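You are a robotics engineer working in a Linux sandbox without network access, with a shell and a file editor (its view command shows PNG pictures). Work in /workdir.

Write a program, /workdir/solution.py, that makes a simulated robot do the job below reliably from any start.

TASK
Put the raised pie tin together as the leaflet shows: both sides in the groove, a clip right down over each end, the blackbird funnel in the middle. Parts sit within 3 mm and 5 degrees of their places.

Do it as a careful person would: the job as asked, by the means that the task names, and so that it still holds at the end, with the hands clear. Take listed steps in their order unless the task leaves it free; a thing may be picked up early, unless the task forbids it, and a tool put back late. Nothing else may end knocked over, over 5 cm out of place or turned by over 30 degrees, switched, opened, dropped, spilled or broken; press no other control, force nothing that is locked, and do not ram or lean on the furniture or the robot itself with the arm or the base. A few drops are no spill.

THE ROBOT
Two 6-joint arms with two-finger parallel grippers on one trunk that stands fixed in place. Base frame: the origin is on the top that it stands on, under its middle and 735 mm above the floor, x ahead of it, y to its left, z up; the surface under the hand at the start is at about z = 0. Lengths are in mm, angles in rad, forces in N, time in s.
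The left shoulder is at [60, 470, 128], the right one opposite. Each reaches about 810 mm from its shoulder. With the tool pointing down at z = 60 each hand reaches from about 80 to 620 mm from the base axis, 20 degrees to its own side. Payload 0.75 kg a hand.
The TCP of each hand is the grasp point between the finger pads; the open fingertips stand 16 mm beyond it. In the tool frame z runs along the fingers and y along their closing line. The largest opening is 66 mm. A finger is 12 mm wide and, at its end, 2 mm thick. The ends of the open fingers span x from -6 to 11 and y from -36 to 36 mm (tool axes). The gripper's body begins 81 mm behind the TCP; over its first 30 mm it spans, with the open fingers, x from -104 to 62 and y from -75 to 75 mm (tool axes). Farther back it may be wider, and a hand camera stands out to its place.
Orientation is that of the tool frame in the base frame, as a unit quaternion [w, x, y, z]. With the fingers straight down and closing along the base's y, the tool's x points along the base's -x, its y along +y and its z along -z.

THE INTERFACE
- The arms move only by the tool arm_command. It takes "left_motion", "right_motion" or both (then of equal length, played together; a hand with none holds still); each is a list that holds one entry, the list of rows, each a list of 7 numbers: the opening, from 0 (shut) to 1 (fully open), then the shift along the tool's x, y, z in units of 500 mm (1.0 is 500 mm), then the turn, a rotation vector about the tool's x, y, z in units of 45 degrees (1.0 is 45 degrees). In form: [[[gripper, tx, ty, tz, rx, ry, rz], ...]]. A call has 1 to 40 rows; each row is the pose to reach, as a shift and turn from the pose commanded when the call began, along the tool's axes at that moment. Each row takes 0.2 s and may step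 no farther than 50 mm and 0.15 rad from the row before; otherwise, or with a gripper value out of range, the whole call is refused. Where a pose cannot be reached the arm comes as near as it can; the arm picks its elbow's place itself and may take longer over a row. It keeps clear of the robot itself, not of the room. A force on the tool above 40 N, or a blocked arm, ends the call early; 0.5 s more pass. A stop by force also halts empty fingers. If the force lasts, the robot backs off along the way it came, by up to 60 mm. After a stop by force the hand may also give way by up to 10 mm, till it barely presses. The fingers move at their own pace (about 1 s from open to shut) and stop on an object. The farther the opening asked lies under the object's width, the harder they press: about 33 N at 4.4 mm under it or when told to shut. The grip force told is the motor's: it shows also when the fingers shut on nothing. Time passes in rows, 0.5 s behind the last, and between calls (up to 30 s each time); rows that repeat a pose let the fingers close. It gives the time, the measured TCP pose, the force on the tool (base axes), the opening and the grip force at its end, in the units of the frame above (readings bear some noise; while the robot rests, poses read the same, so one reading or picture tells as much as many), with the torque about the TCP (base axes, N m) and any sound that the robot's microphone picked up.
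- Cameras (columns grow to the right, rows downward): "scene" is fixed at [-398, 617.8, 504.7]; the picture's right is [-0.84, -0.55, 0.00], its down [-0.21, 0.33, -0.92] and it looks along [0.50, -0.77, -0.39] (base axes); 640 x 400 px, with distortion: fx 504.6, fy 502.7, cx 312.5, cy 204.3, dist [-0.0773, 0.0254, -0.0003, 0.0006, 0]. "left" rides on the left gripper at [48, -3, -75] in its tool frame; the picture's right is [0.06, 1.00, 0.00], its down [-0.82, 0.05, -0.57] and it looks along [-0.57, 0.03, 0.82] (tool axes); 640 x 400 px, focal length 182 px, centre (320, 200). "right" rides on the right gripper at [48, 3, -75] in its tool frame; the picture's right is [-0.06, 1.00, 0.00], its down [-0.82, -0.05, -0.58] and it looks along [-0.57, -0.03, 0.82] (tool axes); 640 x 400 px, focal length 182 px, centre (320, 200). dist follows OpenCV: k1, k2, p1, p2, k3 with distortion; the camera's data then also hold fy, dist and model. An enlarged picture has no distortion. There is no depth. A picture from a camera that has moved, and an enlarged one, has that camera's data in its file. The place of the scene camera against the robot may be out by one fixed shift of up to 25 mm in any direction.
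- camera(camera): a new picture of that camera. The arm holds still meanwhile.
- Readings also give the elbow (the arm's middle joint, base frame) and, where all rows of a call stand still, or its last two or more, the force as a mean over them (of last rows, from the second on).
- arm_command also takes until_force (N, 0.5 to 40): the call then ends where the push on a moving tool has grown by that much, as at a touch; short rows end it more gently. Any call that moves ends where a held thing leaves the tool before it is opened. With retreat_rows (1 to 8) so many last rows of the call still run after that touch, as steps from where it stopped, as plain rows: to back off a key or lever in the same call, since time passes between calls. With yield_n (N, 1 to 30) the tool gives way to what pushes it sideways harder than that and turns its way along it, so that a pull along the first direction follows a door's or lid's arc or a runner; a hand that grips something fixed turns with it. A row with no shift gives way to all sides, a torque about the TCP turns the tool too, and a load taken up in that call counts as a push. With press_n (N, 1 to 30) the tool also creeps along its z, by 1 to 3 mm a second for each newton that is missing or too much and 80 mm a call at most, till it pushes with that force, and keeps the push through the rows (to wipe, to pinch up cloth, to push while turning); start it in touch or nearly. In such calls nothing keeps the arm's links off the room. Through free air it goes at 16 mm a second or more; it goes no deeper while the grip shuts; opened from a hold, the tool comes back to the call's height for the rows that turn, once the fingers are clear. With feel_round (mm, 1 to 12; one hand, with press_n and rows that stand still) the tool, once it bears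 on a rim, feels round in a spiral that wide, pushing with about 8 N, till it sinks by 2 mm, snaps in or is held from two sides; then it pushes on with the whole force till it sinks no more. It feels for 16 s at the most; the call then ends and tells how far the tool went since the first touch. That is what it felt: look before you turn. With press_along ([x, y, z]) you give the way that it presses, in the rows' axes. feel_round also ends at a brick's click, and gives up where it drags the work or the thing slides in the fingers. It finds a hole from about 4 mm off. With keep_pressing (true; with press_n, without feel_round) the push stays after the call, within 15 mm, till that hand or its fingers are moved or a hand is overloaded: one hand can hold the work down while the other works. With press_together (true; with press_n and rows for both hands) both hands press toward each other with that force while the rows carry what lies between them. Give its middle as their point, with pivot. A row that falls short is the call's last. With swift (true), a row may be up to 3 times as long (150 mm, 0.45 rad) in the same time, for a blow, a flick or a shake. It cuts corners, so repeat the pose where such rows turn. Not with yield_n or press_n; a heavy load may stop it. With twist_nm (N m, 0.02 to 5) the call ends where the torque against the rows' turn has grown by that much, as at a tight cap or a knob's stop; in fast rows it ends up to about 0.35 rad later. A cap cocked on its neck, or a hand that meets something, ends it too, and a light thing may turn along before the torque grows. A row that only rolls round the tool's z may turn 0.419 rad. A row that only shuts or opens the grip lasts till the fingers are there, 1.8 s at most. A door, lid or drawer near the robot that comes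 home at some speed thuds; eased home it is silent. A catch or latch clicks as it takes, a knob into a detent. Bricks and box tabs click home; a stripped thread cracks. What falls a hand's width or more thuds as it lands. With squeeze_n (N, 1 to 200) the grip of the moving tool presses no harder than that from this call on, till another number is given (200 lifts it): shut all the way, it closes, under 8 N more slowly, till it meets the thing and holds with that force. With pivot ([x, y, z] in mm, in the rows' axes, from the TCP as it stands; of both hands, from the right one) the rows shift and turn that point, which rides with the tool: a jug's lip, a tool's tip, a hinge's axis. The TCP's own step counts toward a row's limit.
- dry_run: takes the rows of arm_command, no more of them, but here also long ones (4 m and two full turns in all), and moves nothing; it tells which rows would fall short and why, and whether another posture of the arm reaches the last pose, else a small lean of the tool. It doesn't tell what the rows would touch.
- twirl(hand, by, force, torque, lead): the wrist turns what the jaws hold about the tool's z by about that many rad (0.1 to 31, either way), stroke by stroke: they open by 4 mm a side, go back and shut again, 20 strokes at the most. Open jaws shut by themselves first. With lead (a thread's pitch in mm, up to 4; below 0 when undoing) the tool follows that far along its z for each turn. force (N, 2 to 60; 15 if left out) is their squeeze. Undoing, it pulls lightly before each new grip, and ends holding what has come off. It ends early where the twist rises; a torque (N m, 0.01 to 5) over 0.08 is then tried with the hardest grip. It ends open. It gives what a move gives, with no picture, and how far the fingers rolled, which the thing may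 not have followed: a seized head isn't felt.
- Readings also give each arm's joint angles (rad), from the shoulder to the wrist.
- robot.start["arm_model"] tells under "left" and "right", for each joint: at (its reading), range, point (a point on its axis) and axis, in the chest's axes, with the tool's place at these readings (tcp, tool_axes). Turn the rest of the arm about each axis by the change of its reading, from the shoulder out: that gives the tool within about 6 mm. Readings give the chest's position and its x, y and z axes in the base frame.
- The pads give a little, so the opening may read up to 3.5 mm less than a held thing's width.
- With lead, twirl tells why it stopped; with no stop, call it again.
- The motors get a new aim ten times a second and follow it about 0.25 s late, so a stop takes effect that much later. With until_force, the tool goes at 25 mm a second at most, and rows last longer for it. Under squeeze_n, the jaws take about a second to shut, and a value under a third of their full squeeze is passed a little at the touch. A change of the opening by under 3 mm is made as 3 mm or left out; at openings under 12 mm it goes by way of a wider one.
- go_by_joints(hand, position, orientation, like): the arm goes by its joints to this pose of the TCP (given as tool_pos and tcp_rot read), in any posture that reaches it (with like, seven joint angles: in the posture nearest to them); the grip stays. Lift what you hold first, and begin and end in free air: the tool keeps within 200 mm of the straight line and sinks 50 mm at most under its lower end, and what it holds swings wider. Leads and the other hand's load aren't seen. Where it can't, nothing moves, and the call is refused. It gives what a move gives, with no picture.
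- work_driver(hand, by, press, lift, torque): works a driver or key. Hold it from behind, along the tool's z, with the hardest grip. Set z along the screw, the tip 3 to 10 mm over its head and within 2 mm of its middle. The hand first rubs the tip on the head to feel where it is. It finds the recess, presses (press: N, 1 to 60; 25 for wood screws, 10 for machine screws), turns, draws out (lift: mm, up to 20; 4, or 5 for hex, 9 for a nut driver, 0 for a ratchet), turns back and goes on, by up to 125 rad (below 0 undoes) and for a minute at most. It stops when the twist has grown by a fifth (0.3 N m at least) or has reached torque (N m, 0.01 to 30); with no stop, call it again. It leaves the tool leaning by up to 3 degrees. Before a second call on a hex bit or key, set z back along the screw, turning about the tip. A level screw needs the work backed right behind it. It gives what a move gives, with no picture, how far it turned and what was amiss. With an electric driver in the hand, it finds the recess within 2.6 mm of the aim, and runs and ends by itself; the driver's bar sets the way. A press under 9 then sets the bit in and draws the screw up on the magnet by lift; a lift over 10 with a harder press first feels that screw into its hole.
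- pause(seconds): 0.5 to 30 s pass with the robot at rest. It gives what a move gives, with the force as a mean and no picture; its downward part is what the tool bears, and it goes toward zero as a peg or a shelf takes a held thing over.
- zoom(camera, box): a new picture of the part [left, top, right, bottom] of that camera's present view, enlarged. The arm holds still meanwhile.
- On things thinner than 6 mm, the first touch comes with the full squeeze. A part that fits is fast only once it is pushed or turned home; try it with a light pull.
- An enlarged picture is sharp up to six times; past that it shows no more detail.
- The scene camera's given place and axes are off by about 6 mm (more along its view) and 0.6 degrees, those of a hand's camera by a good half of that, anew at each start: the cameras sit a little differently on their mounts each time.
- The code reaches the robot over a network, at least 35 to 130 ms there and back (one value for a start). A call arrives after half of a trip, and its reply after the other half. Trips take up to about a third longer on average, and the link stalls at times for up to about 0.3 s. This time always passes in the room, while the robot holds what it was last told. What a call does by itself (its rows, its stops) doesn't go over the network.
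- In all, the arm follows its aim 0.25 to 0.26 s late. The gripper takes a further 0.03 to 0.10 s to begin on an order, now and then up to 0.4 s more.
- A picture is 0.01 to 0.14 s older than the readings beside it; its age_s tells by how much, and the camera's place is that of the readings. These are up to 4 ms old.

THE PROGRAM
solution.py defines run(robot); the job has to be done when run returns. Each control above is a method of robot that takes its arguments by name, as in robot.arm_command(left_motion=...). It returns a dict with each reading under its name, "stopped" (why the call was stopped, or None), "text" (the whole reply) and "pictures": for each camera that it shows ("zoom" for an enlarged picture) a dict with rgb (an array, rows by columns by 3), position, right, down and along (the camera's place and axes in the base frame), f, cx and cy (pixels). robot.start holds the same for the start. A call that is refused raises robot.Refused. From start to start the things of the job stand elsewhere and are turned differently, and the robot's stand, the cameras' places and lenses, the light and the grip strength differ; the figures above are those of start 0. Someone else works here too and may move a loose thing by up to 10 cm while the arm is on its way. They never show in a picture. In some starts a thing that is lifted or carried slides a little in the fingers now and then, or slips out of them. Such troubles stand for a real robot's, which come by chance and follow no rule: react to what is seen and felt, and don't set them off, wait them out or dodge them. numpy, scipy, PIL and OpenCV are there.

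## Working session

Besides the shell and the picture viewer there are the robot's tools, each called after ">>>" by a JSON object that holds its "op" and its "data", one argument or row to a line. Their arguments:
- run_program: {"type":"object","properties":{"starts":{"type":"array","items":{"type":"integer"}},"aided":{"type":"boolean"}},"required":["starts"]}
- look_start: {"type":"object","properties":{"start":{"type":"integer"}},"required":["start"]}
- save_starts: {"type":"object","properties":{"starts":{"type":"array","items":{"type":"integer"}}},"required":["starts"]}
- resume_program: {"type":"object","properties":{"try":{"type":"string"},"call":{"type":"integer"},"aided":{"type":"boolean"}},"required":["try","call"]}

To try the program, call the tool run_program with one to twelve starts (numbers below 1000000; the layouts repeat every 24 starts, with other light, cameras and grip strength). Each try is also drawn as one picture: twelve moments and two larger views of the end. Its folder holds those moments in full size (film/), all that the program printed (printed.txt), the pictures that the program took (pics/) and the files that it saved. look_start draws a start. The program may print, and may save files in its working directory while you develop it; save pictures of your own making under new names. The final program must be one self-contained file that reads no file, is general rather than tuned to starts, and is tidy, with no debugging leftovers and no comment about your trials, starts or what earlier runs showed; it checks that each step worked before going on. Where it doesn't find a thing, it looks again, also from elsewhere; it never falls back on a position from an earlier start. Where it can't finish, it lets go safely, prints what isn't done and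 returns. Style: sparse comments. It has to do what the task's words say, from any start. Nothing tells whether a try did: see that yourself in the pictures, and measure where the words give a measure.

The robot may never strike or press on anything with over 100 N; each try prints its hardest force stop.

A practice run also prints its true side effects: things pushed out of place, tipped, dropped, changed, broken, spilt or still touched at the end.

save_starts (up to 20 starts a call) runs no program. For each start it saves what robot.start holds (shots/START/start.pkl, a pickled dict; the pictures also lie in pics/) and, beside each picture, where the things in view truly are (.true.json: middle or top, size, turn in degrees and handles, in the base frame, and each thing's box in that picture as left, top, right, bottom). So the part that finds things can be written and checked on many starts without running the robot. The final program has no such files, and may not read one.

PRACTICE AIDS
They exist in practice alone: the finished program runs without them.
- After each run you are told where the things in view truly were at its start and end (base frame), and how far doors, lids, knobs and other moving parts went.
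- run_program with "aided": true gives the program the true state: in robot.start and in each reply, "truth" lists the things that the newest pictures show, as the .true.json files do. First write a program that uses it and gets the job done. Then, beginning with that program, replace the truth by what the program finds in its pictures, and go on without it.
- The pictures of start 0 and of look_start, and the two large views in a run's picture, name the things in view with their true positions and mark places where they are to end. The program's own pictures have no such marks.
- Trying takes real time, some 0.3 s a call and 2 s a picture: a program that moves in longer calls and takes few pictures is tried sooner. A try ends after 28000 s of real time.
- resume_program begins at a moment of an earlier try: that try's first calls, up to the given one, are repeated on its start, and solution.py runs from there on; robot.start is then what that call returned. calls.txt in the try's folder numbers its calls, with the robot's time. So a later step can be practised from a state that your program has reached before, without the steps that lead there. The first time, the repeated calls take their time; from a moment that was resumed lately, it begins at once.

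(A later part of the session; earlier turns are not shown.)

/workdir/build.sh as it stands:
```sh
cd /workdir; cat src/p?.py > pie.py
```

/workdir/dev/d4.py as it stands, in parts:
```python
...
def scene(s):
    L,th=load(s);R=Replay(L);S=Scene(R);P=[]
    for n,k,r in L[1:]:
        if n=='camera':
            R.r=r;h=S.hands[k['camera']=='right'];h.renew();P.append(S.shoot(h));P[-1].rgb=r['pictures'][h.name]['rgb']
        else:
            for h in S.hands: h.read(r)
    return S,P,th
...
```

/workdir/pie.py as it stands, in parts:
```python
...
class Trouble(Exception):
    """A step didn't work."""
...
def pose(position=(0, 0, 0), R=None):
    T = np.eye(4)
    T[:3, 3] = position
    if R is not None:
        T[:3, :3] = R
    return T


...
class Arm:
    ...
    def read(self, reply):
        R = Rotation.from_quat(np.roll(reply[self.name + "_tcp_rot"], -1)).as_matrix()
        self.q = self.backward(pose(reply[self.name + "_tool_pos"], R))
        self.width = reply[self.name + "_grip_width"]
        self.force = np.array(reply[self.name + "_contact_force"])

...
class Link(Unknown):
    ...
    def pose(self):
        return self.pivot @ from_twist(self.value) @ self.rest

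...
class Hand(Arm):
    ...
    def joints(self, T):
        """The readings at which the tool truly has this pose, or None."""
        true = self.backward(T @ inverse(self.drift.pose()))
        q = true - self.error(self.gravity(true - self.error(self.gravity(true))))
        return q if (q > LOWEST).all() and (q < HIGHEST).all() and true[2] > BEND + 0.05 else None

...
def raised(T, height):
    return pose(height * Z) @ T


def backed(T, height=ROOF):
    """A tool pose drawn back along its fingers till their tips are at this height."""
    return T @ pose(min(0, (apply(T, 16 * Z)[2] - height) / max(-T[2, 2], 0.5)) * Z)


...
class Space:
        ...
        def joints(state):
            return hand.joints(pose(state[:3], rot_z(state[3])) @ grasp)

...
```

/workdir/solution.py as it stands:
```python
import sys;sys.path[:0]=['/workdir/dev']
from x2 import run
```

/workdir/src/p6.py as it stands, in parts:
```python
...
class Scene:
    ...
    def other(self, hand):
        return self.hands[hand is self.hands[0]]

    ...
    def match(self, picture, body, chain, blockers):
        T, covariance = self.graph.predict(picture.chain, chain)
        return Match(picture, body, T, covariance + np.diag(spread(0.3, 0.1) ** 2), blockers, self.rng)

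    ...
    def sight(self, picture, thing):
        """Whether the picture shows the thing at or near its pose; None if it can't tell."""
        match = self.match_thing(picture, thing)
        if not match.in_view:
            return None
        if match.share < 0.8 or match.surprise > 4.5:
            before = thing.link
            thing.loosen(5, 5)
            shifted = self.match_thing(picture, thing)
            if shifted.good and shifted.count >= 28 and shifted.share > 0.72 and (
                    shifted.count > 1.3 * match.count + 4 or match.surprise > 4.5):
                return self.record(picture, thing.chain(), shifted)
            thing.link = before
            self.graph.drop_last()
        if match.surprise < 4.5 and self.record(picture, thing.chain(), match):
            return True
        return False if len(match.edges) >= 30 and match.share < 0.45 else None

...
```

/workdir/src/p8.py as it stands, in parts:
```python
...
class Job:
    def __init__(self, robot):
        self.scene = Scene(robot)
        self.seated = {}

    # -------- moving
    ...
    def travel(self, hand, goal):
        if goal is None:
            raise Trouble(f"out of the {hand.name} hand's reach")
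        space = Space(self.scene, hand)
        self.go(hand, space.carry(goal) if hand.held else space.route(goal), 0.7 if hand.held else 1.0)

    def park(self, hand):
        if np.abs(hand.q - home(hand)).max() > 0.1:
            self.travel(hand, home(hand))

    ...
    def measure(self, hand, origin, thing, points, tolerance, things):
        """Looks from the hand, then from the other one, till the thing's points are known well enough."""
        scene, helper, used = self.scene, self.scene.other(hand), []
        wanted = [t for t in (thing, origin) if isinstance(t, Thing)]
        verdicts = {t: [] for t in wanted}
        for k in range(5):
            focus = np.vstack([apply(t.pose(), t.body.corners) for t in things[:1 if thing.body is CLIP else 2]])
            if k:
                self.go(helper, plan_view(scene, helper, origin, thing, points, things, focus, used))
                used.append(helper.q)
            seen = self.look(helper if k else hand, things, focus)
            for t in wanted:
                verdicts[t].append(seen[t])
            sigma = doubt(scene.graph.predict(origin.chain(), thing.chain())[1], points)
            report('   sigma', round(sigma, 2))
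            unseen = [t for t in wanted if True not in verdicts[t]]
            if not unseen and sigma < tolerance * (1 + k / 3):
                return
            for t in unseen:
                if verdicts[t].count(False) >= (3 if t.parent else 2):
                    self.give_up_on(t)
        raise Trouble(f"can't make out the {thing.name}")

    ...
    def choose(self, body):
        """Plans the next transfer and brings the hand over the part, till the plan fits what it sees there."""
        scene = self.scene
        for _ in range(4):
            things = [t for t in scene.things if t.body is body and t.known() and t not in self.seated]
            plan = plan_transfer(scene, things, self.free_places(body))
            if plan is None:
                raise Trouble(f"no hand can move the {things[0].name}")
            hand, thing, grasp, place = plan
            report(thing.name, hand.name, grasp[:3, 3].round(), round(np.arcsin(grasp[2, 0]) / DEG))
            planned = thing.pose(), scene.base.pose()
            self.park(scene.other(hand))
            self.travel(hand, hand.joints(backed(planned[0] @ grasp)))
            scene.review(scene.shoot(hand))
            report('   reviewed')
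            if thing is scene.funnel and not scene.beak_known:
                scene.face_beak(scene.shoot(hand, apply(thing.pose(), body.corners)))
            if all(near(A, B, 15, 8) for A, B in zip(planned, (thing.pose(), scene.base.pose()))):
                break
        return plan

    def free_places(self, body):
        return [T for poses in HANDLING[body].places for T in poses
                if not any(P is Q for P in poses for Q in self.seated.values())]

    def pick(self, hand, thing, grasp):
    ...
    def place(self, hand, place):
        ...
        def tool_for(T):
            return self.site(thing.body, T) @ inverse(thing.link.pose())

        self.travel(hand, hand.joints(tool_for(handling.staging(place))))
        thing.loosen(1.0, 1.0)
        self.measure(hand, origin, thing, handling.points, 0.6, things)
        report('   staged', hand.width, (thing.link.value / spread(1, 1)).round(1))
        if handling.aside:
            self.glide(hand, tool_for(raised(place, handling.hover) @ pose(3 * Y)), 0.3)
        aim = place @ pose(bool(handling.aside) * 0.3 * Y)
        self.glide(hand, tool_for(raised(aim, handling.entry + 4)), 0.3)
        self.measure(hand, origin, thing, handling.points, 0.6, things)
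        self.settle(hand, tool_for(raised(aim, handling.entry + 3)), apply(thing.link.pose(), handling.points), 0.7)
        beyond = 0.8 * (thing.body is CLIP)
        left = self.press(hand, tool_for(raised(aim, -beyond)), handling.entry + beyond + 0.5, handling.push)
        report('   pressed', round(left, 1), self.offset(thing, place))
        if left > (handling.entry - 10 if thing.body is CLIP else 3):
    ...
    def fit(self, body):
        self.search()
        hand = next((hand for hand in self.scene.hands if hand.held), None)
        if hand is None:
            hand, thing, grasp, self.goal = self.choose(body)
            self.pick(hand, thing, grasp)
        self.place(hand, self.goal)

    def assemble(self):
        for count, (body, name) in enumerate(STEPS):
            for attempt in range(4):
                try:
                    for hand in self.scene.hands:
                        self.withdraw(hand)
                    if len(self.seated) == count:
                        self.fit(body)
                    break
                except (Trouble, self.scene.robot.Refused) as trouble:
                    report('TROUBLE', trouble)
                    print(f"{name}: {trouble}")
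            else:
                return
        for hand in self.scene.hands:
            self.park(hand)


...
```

View /tmp/m1.png

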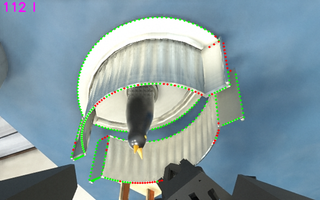

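```bash
cd /workdir && python - <<'E'
def sub(f,a,b):
    s=open(f).read();assert s.count(a)==1,(f,a,s.count(a));open(f,'w').write(s.replace(a,b))
sub('src/p6.py','''            if shifted.good and shifted.count >= 28 and shifted.share > 0.72 and (
                    shifted.count > 1.3 * match.count + 4 or match.surprise > 4.5):
''','''            convincing = shifted.good and (shifted.count >= 55 or shifted.count >= 28 and shifted.share > 0.72)
            if convincing and (shifted.count > 1.3 * match.count + 4 or match.surprise > 4.5):
''')
sub('src/p8.py','raised(place, handling.hover) @ pose(3 * Y)','raised(place, handling.entry + 12) @ pose(4 * Y)')
sub('src/p8.py','''        self.seated = {}
''','''        self.seated, self.tried = {}, []
''')
sub('src/p8.py','self.free_places(body))','self.free_places(body), self.tried)')
sub('src/p8.py','''            hand, thing, grasp, self.goal = self.choose(body)
            self.pick(hand, thing, grasp)
        self.place(hand, self.goal)
''','''            hand, thing, grasp, _ = self.choose(body)
            self.pick(hand, thing, grasp)
        self.place(hand, self.tried[-1][3])
        self.tried.clear()
''')
sub('src/p8.py','''            self.park(scene.other(hand))
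            self.travel(hand, hand.joints(backed(planned''','''            self.tried.append(plan)
            self.park(scene.other(hand))
            self.travel(hand, hand.joints(backed(planned''')
sub('src/p8.py','''(thing.pose(), scene.base.pose()))):
                break
        return plan
''','''(thing.pose(), scene.base.pose()))):
                return plan
            self.tried.pop()
        raise Trouble(f"the {thing.name} doesn't stay in its place")
''')
sub('src/p8.py','for k in range(5):','for k in range(6):')
sub('src/p8.py','for attempt in range(4):','for attempt in range(5):')
E
sh build.sh; echo "import sys;sys.path[:0]=['/workdir/dev']
from devrun import run" > solution.py; python -c "import pie"
```

```text
(no output)
```

>>> {"op": "run_program", "data": {
  "starts": [7,8,10,11,12,13,14,15,17,18,20,23],
  "aided": true
}}

```text
start 7: the program ran to its end; ended at 477 s after 236 calls; force stops 0; side effects: none; picture: runs/019_start7/film.png
truly, at the start (base frame, mm): pie tin base middle [156.0, 22.0, 9.0], turned 77.0 degrees; fluted tin side middle [301.0, 399.0, 38.0], turned -146.0 degrees; fluted tin side middle [242.0, -248.0, 38.0], turned 112.0 degrees; copper clip middle [89.0, -143.0, 50.0], turned -89.0 degrees; copper clip middle [90.0, -203.0, 50.0], turned -89.0 degrees; blackbird pie funnel middle [18.0, 110.0, 46.0], turned 149.0 degrees
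truly, at the end (base frame, mm): pie tin base middle [154.0, 17.0, 9.0], turned 79.0 degrees; fluted tin side middle [178.0, 11.0, 42.0], turned -102.0 degrees; fluted tin side middle [130.0, 22.0, 42.0], turned 78.0 degrees; copper clip middle [135.0, -71.0, 63.0], turned -102.0 degrees; copper clip middle [172.0, 105.0, 63.0], turned -100.0 degrees; blackbird pie funnel middle [154.0, 17.0, 57.0], turned 78.0 degrees; clip holder middle [90.0, -173.0, 33.0], turned -89.0 degrees

start 8: the program ran to its end; ended at 509 s after 247 calls; force stops 0; side effects: none; picture: runs/019_start8/film.png
truly, at the start (base frame, mm): pie tin base middle [174.0, -47.0, 9.0], turned -174.0 degrees; fluted tin side middle [178.0, -282.0, 38.0], turned 88.0 degrees; fluted tin side middle [105.0, 301.0, 38.0], turned -165.0 degrees; copper clip middle [228.0, 116.0, 50.0], turned 102.0 degrees; copper clip middle [216.0, 175.0, 50.0], turned 102.0 degrees; blackbird pie funnel middle [317.0, -231.0, 46.0], turned -104.0 degrees; clip holder middle [222.0, 146.0, 33.0], turned 102.0 degrees
truly, at the end (base frame, mm): pie tin base middle [174.0, -45.0, 9.0], turned -174.0 degrees; fluted tin side middle [171.0, -21.0, 42.0], turned 7.0 degrees; fluted tin side middle [178.0, -70.0, 42.0], turned -173.0 degrees; copper clip middle [86.0, -56.0, 63.0], turned -173.0 degrees; copper clip middle [265.0, -35.0, 63.0], turned 7.0 degrees; blackbird pie funnel middle [175.0, -45.0, 57.0], turned 5.0 degrees; clip holder middle [220.0, 145.0, 33.0], turned 101.0 degrees

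start 10: the program ran to its end; ended at 576 s after 282 calls; force stops 0; side effects: none; picture: runs/019_start10/film.png
truly, at the start (base frame, mm): pie tin base middle [219.0, 49.0, 9.0], turned 73.0 degrees; fluted tin side middle [354.0, 311.0, 38.0], turned -13.0 degrees; fluted tin side middle [288.0, -299.0, 38.0], turned 74.0 degrees; copper clip middle [154.0, -188.0, 50.0], turned -83.0 degrees; blackbird pie funnel middle [205.0, 233.0, 46.0], turned 141.0 degrees; clip holder middle [157.0, -217.0, 33.0], turned -83.0 degrees
truly, at the end (base frame, mm): pie tin base middle [219.0, 49.0, 9.0], turned 73.0 degrees; fluted tin side middle [195.0, 56.0, 42.0], turned 73.0 degrees; fluted tin side middle [243.0, 42.0, 42.0], turned -107.0 degrees; copper clip middle [192.0, -38.0, 63.0], turned -106.0 degrees; copper clip middle [245.0, 136.0, 63.0], turned 73.0 degrees; blackbird pie funnel middle [219.0, 48.0, 57.0], turned 71.0 degrees; clip holder middle [158.0, -218.0, 33.0], turned -83.0 degrees
the second side: the side isn't between the fingers
the second side: the side doesn't go in

start 11: the program ran to its end; ended at 483 s after 250 calls; force stops 0; side effects: none; picture: runs/019_start11/film.png
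truly, at the start (base frame, mm): pie tin base middle [209.0, -28.0, 9.0], turned -56.0 degrees; fluted tin side middle [179.0, 253.0, 38.0], turned 175.0 degrees; fluted tin side middle [290.0, -343.0, 38.0], turned 3.0 degrees; copper clip middle [109.0, -201.0, 50.0], turned -66.0 degrees; copper clip middle [134.0, -256.0, 50.0], turned -66.0 degrees; blackbird pie funnel middle [36.0, 151.0, 46.0], turned -105.0 degrees; leaflet middle [471.0, -62.0, 133.0], turned -91.0 degrees; clip holder middle [122.0, -228.0, 33.0], turned -66.0 degrees
truly, at the end (base frame, mm): pie tin base middle [209.0, -28.0, 9.0], turned -56.0 degrees; fluted tin side middle [230.0, -14.0, 42.0], turned -56.0 degrees; fluted tin side middle [189.0, -41.0, 42.0], turned 123.0 degrees; copper clip middle [260.0, -103.0, 63.0], turned -57.0 degrees; copper clip middle [160.0, 48.0, 63.0], turned -56.0 degrees; blackbird pie funnel middle [210.0, -28.0, 57.0], turned -55.0 degrees; clip holder middle [121.0, -229.0, 33.0], turned -67.0 degrees; leaflet middle [471.0, -62.0, 133.0], turned -91.0 degrees

start 12: the program ran to its end; ended at 535 s after 261 calls; force stops 1, the hardest at 42 N; side effects: none; picture: runs/019_start12/film.png
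truly, at the start (base frame, mm): pie tin base middle [181.0, 20.0, 9.0], turned -81.0 degrees; fluted tin side middle [143.0, 311.0, 38.0], turned 64.0 degrees; fluted tin side middle [270.0, -203.0, 38.0], turned -175.0 degrees; copper clip middle [31.0, -119.0, 50.0], turned -90.0 degrees; copper clip middle [31.0, -179.0, 50.0], turned -90.0 degrees; blackbird pie funnel middle [13.0, 228.0, 46.0], turned 2.0 degrees; leaflet middle [439.0, 144.0, 133.0], turned -96.0 degrees
truly, at the end (base frame, mm): pie tin base middle [181.0, 21.0, 9.0], turned -81.0 degrees; fluted tin side middle [205.0, 26.0, 42.0], turned -81.0 degrees; fluted tin side middle [156.0, 17.0, 42.0], turned 99.0 degrees; copper clip middle [166.0, 110.0, 63.0], turned -79.0 degrees; copper clip middle [195.0, -65.0, 63.0], turned -85.0 degrees; blackbird pie funnel middle [180.0, 21.0, 57.0], turned 102.0 degrees; leaflet middle [439.0, 144.0, 133.0], turned -96.0 degrees; clip holder middle [31.0, -149.0, 33.0], turned -90.0 degrees
the first clip: the right hand stopped: stopped in row 18 (right hand): the force on the tool passed its limit at 42 N (the readings are from after the stop) (hand on the other arm); the commanded pose is now the measured one

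start 13: the program ran to its end; ended at 542 s after 260 calls; force stops 0; side effects: none; picture: runs/019_start13/film.png
truly, at the start (base frame, mm): pie tin base middle [187.0, -70.0, 9.0], turned -77.0 degrees; fluted tin side middle [264.0, 299.0, 38.0], turned 170.0 degrees; fluted tin side middle [250.0, -319.0, 38.0], turned -98.0 degrees; copper clip middle [105.0, -253.0, 50.0], turned -88.0 degrees; copper clip middle [107.0, -312.0, 50.0], turned -88.0 degrees; blackbird pie funnel middle [57.0, 89.0, 46.0], turned -71.0 degrees; leaflet middle [472.0, -125.0, 133.0], turned -93.0 degrees; clip holder middle [106.0, -283.0, 33.0], turned -88.0 degrees
truly, at the end (base frame, mm): pie tin base middle [190.0, -70.0, 9.0], turned -77.0 degrees; fluted tin side middle [167.0, -78.0, 42.0], turned 105.0 degrees; fluted tin side middle [214.0, -62.0, 42.0], turned -75.0 degrees; copper clip middle [166.0, 17.0, 63.0], turned -74.0 degrees; copper clip middle [214.0, -157.0, 63.0], turned -73.0 degrees; blackbird pie funnel middle [190.0, -71.0, 57.0], turned -79.0 degrees; clip holder middle [106.0, -283.0, 33.0], turned -88.0 degrees; leaflet middle [472.0, -125.0, 133.0], turned -93.0 degrees

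start 14: the program ran to its end; ended at 222 s after 105 calls; force stops 0; side effects: none; picture: runs/019_start14/film.png
truly, at the start (base frame, mm): pie tin base middle [229.0, -86.0, 9.0], turned -100.0 degrees; fluted tin side middle [238.0, 274.0, 38.0], turned -12.0 degrees; fluted tin side middle [401.0, -360.0, 38.0], turned -18.0 degrees; copper clip middle [14.0, -243.0, 50.0], turned -116.0 degrees; leaflet middle [457.0, -48.0, 133.0], turned -97.0 degrees; clip holder middle [27.0, -216.0, 33.0], turned -116.0 degrees
truly, at the end (base frame, mm): pie tin base middle [230.0, -87.0, 9.0], turned -100.0 degrees; fluted tin side middle [267.0, 319.0, 38.0], turned -14.0 degrees; fluted tin side middle [206.0, -81.0, 42.0], turned 79.0 degrees; copper clip middle [14.0, -243.0, 50.0], turned -116.0 degrees; blackbird pie funnel middle [230.0, -87.0, 57.0], turned 80.0 degrees; clip holder middle [27.0, -216.0, 33.0], turned -116.0 degrees; leaflet middle [457.0, -48.0, 133.0], turned -97.0 degrees
the second side: the side isn't between the fingers
the second side: no hand can move the side
the second side: no hand can move the side
the second side: no hand can move the side
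the second side: no hand can move the side

start 15: the program ran to its end; ended at 505 s after 224 calls; force stops 0; side effects: rp clip2 is still touched; picture: runs/019_start15/film.png
truly, at the start (base frame, mm): pie tin base middle [179.0, 4.0, 9.0], turned 85.0 degrees; fluted tin side middle [338.0, 322.0, 38.0], turned -14.0 degrees; fluted tin side middle [258.0, -249.0, 38.0], turned -97.0 degrees; copper clip middle [95.0, -202.0, 50.0], turned -114.0 degrees; copper clip middle [71.0, -257.0, 50.0], turned -114.0 degrees; blackbird pie funnel middle [173.0, 187.0, 46.0], turned 103.0 degrees; leaflet middle [483.0, -93.0, 133.0], turned -76.0 degrees; clip holder middle [83.0, -229.0, 33.0], turned -114.0 degrees
truly, at the end (base frame, mm): pie tin base middle [178.0, 4.0, 9.0], turned 85.0 degrees; fluted tin side middle [203.0, 2.0, 42.0], turned -95.0 degrees; fluted tin side middle [153.0, 7.0, 42.0], turned 85.0 degrees; copper clip middle [171.0, -84.0, 63.0], turned -97.0 degrees; copper clip middle [186.0, 96.0, 137.0], turned 85.0 degrees; blackbird pie funnel middle [179.0, 4.0, 57.0], turned 91.0 degrees; leaflet middle [483.0, -93.0, 133.0], turned -76.0 degrees; clip holder middle [82.0, -229.0, 33.0], turned -114.0 degrees
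the funnel: can't make out the funnel
the second clip: the right hand stopped: no way there
the second clip: out of the right hand's reach
the second clip: out of the right hand's reach
the second clip: out of the right hand's reach
the second clip: out of the right hand's reach

start 17: the program ran to its end; ended at 413 s after 209 calls; force stops 0; side effects: rp clip2 is still touched; picture: runs/019_start17/film.png
truly, at the start (base frame, mm): pie tin base middle [253.0, 63.0, 9.0], turned 88.0 degrees; fluted tin side middle [333.0, 355.0, 38.0], turned 47.0 degrees; fluted tin side middle [283.0, -280.0, 38.0], turned -100.0 degrees; copper clip middle [124.0, -118.0, 50.0], turned -64.0 degrees; copper clip middle [150.0, -172.0, 50.0], turned -64.0 degrees; blackbird pie funnel middle [158.0, 238.0, 46.0], turned 21.0 degrees; leaflet middle [495.0, -67.0, 133.0], turned -103.0 degrees; clip holder middle [137.0, -145.0, 33.0], turned -64.0 degrees
truly, at the end (base frame, mm): pie tin base middle [253.0, 64.0, 9.0], turned 88.0 degrees; fluted tin side middle [228.0, 65.0, 42.0], turned 88.0 degrees; fluted tin side middle [277.0, 64.0, 42.0], turned -92.0 degrees; copper clip middle [250.0, -25.0, 63.0], turned -90.0 degrees; copper clip middle [150.0, -173.0, 50.0], turned -64.0 degrees; blackbird pie funnel middle [253.0, 65.0, 57.0], turned 89.0 degrees; clip holder middle [137.0, -145.0, 33.0], turned -64.0 degrees; leaflet middle [495.0, -67.0, 133.0], turned -103.0 degrees
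the second side: the side isn't between the fingers
the second clip: the left hand stopped: no way there
the second clip: the left hand stopped: no way there
the second clip: the left hand stopped: no way there
the second clip: the left hand stopped: no way there
the second clip: the left hand stopped: no way there

start 18: the program ran to its end; ended at 472 s after 247 calls; force stops 0; side effects: none; picture: runs/019_start18/film.png
truly, at the start (base frame, mm): pie tin base middle [189.0, -15.0, 9.0], turned -102.0 degrees; fluted tin side middle [275.0, 274.0, 38.0], turned -106.0 degrees; fluted tin side middle [260.0, -335.0, 38.0], turned 110.0 degrees; copper clip middle [43.0, -165.0, 50.0], turned -77.0 degrees; copper clip middle [57.0, -224.0, 50.0], turned -77.0 degrees; blackbird pie funnel middle [96.0, 243.0, 46.0], turned -141.0 degrees; clip holder middle [50.0, -194.0, 33.0], turned -77.0 degrees; leaflet middle [500.0, 66.0, 133.0], turned -102.0 degrees
truly, at the end (base frame, mm): pie tin base middle [189.0, -15.0, 9.0], turned -102.0 degrees; fluted tin side middle [213.0, -20.0, 42.0], turned -102.0 degrees; fluted tin side middle [165.0, -10.0, 42.0], turned 78.0 degrees; copper clip middle [170.0, -101.0, 63.0], turned -102.0 degrees; copper clip middle [209.0, 74.0, 63.0], turned -101.0 degrees; blackbird pie funnel middle [190.0, -16.0, 57.0], turned -106.0 degrees; leaflet middle [500.0, 66.0, 133.0], turned -102.0 degrees; clip holder middle [51.0, -194.0, 33.0], turned -77.0 degrees
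the second clip: the left hand stopped: no way there
pie.Trouble: the left hand stopped: no way there

start 20: the program ran to its end; ended at 416 s after 190 calls; force stops 0; side effects: rp clip2 is still touched; picture: runs/019_start20/film.png
truly, at the start (base frame, mm): pie tin base middle [186.0, -6.0, 9.0], turned 49.0 degrees; fluted tin side middle [106.0, 265.0, 38.0], turned 146.0 degrees; fluted tin side middle [290.0, -352.0, 38.0], turned 29.0 degrees; copper clip middle [32.0, -272.0, 50.0], turned -68.0 degrees; copper clip middle [55.0, -328.0, 50.0], turned -68.0 degrees; blackbird pie funnel middle [-5.0, -127.0, 46.0], turned -121.0 degrees; clip holder middle [44.0, -300.0, 33.0], turned -68.0 degrees; leaflet middle [437.0, -24.0, 133.0], turned -89.0 degrees
truly, at the end (base frame, mm): pie tin base middle [187.0, -6.0, 9.0], turned 49.0 degrees; fluted tin side middle [205.0, -23.0, 42.0], turned -132.0 degrees; fluted tin side middle [169.0, 11.0, 42.0], turned 48.0 degrees; copper clip middle [32.0, -273.0, 50.0], turned -68.0 degrees; copper clip middle [124.0, -98.0, 137.0], turned -126.0 degrees; blackbird pie funnel middle [187.0, -5.0, 57.0], turned -135.0 degrees; clip holder middle [43.0, -301.0, 33.0], turned -68.0 degrees; leaflet middle [437.0, -24.0, 133.0], turned -89.0 degrees
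the first clip: the clip holder isn't where it was
the first clip: the right hand stopped: out of reach
the first clip: the right hand stopped: out of reach
the first clip: the right hand stopped: out of reach
the first clip: the right hand stopped: out of reach

start 23: the program ran to its end; ended at 526 s after 247 calls; force stops 0; side effects: none; picture: runs/019_start23/film.png
truly, at the start (base frame, mm): pie tin base middle [203.0, 114.0, 9.0], turned 69.0 degrees; fluted tin side middle [300.0, 364.0, 38.0], turned -155.0 degrees; fluted tin side middle [260.0, -233.0, 38.0], turned 56.0 degrees; copper clip middle [69.0, -156.0, 50.0], turned -110.0 degrees; copper clip middle [49.0, -212.0, 50.0], turned -110.0 degrees; blackbird pie funnel middle [34.0, 315.0, 46.0], turned 6.0 degrees; leaflet middle [501.0, -12.0, 133.0], turned -80.0 degrees; clip holder middle [59.0, -184.0, 33.0], turned -110.0 degrees
truly, at the end (base frame, mm): pie tin base middle [204.0, 113.0, 9.0], turned 69.0 degrees; fluted tin side middle [180.0, 122.0, 42.0], turned 70.0 degrees; fluted tin side middle [227.0, 105.0, 42.0], turned -110.0 degrees; copper clip middle [172.0, 30.0, 63.0], turned -109.0 degrees; copper clip middle [235.0, 197.0, 63.0], turned 73.0 degrees; blackbird pie funnel middle [203.0, 113.0, 57.0], turned 71.0 degrees; clip holder middle [59.0, -184.0, 33.0], turned -111.0 degrees
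```

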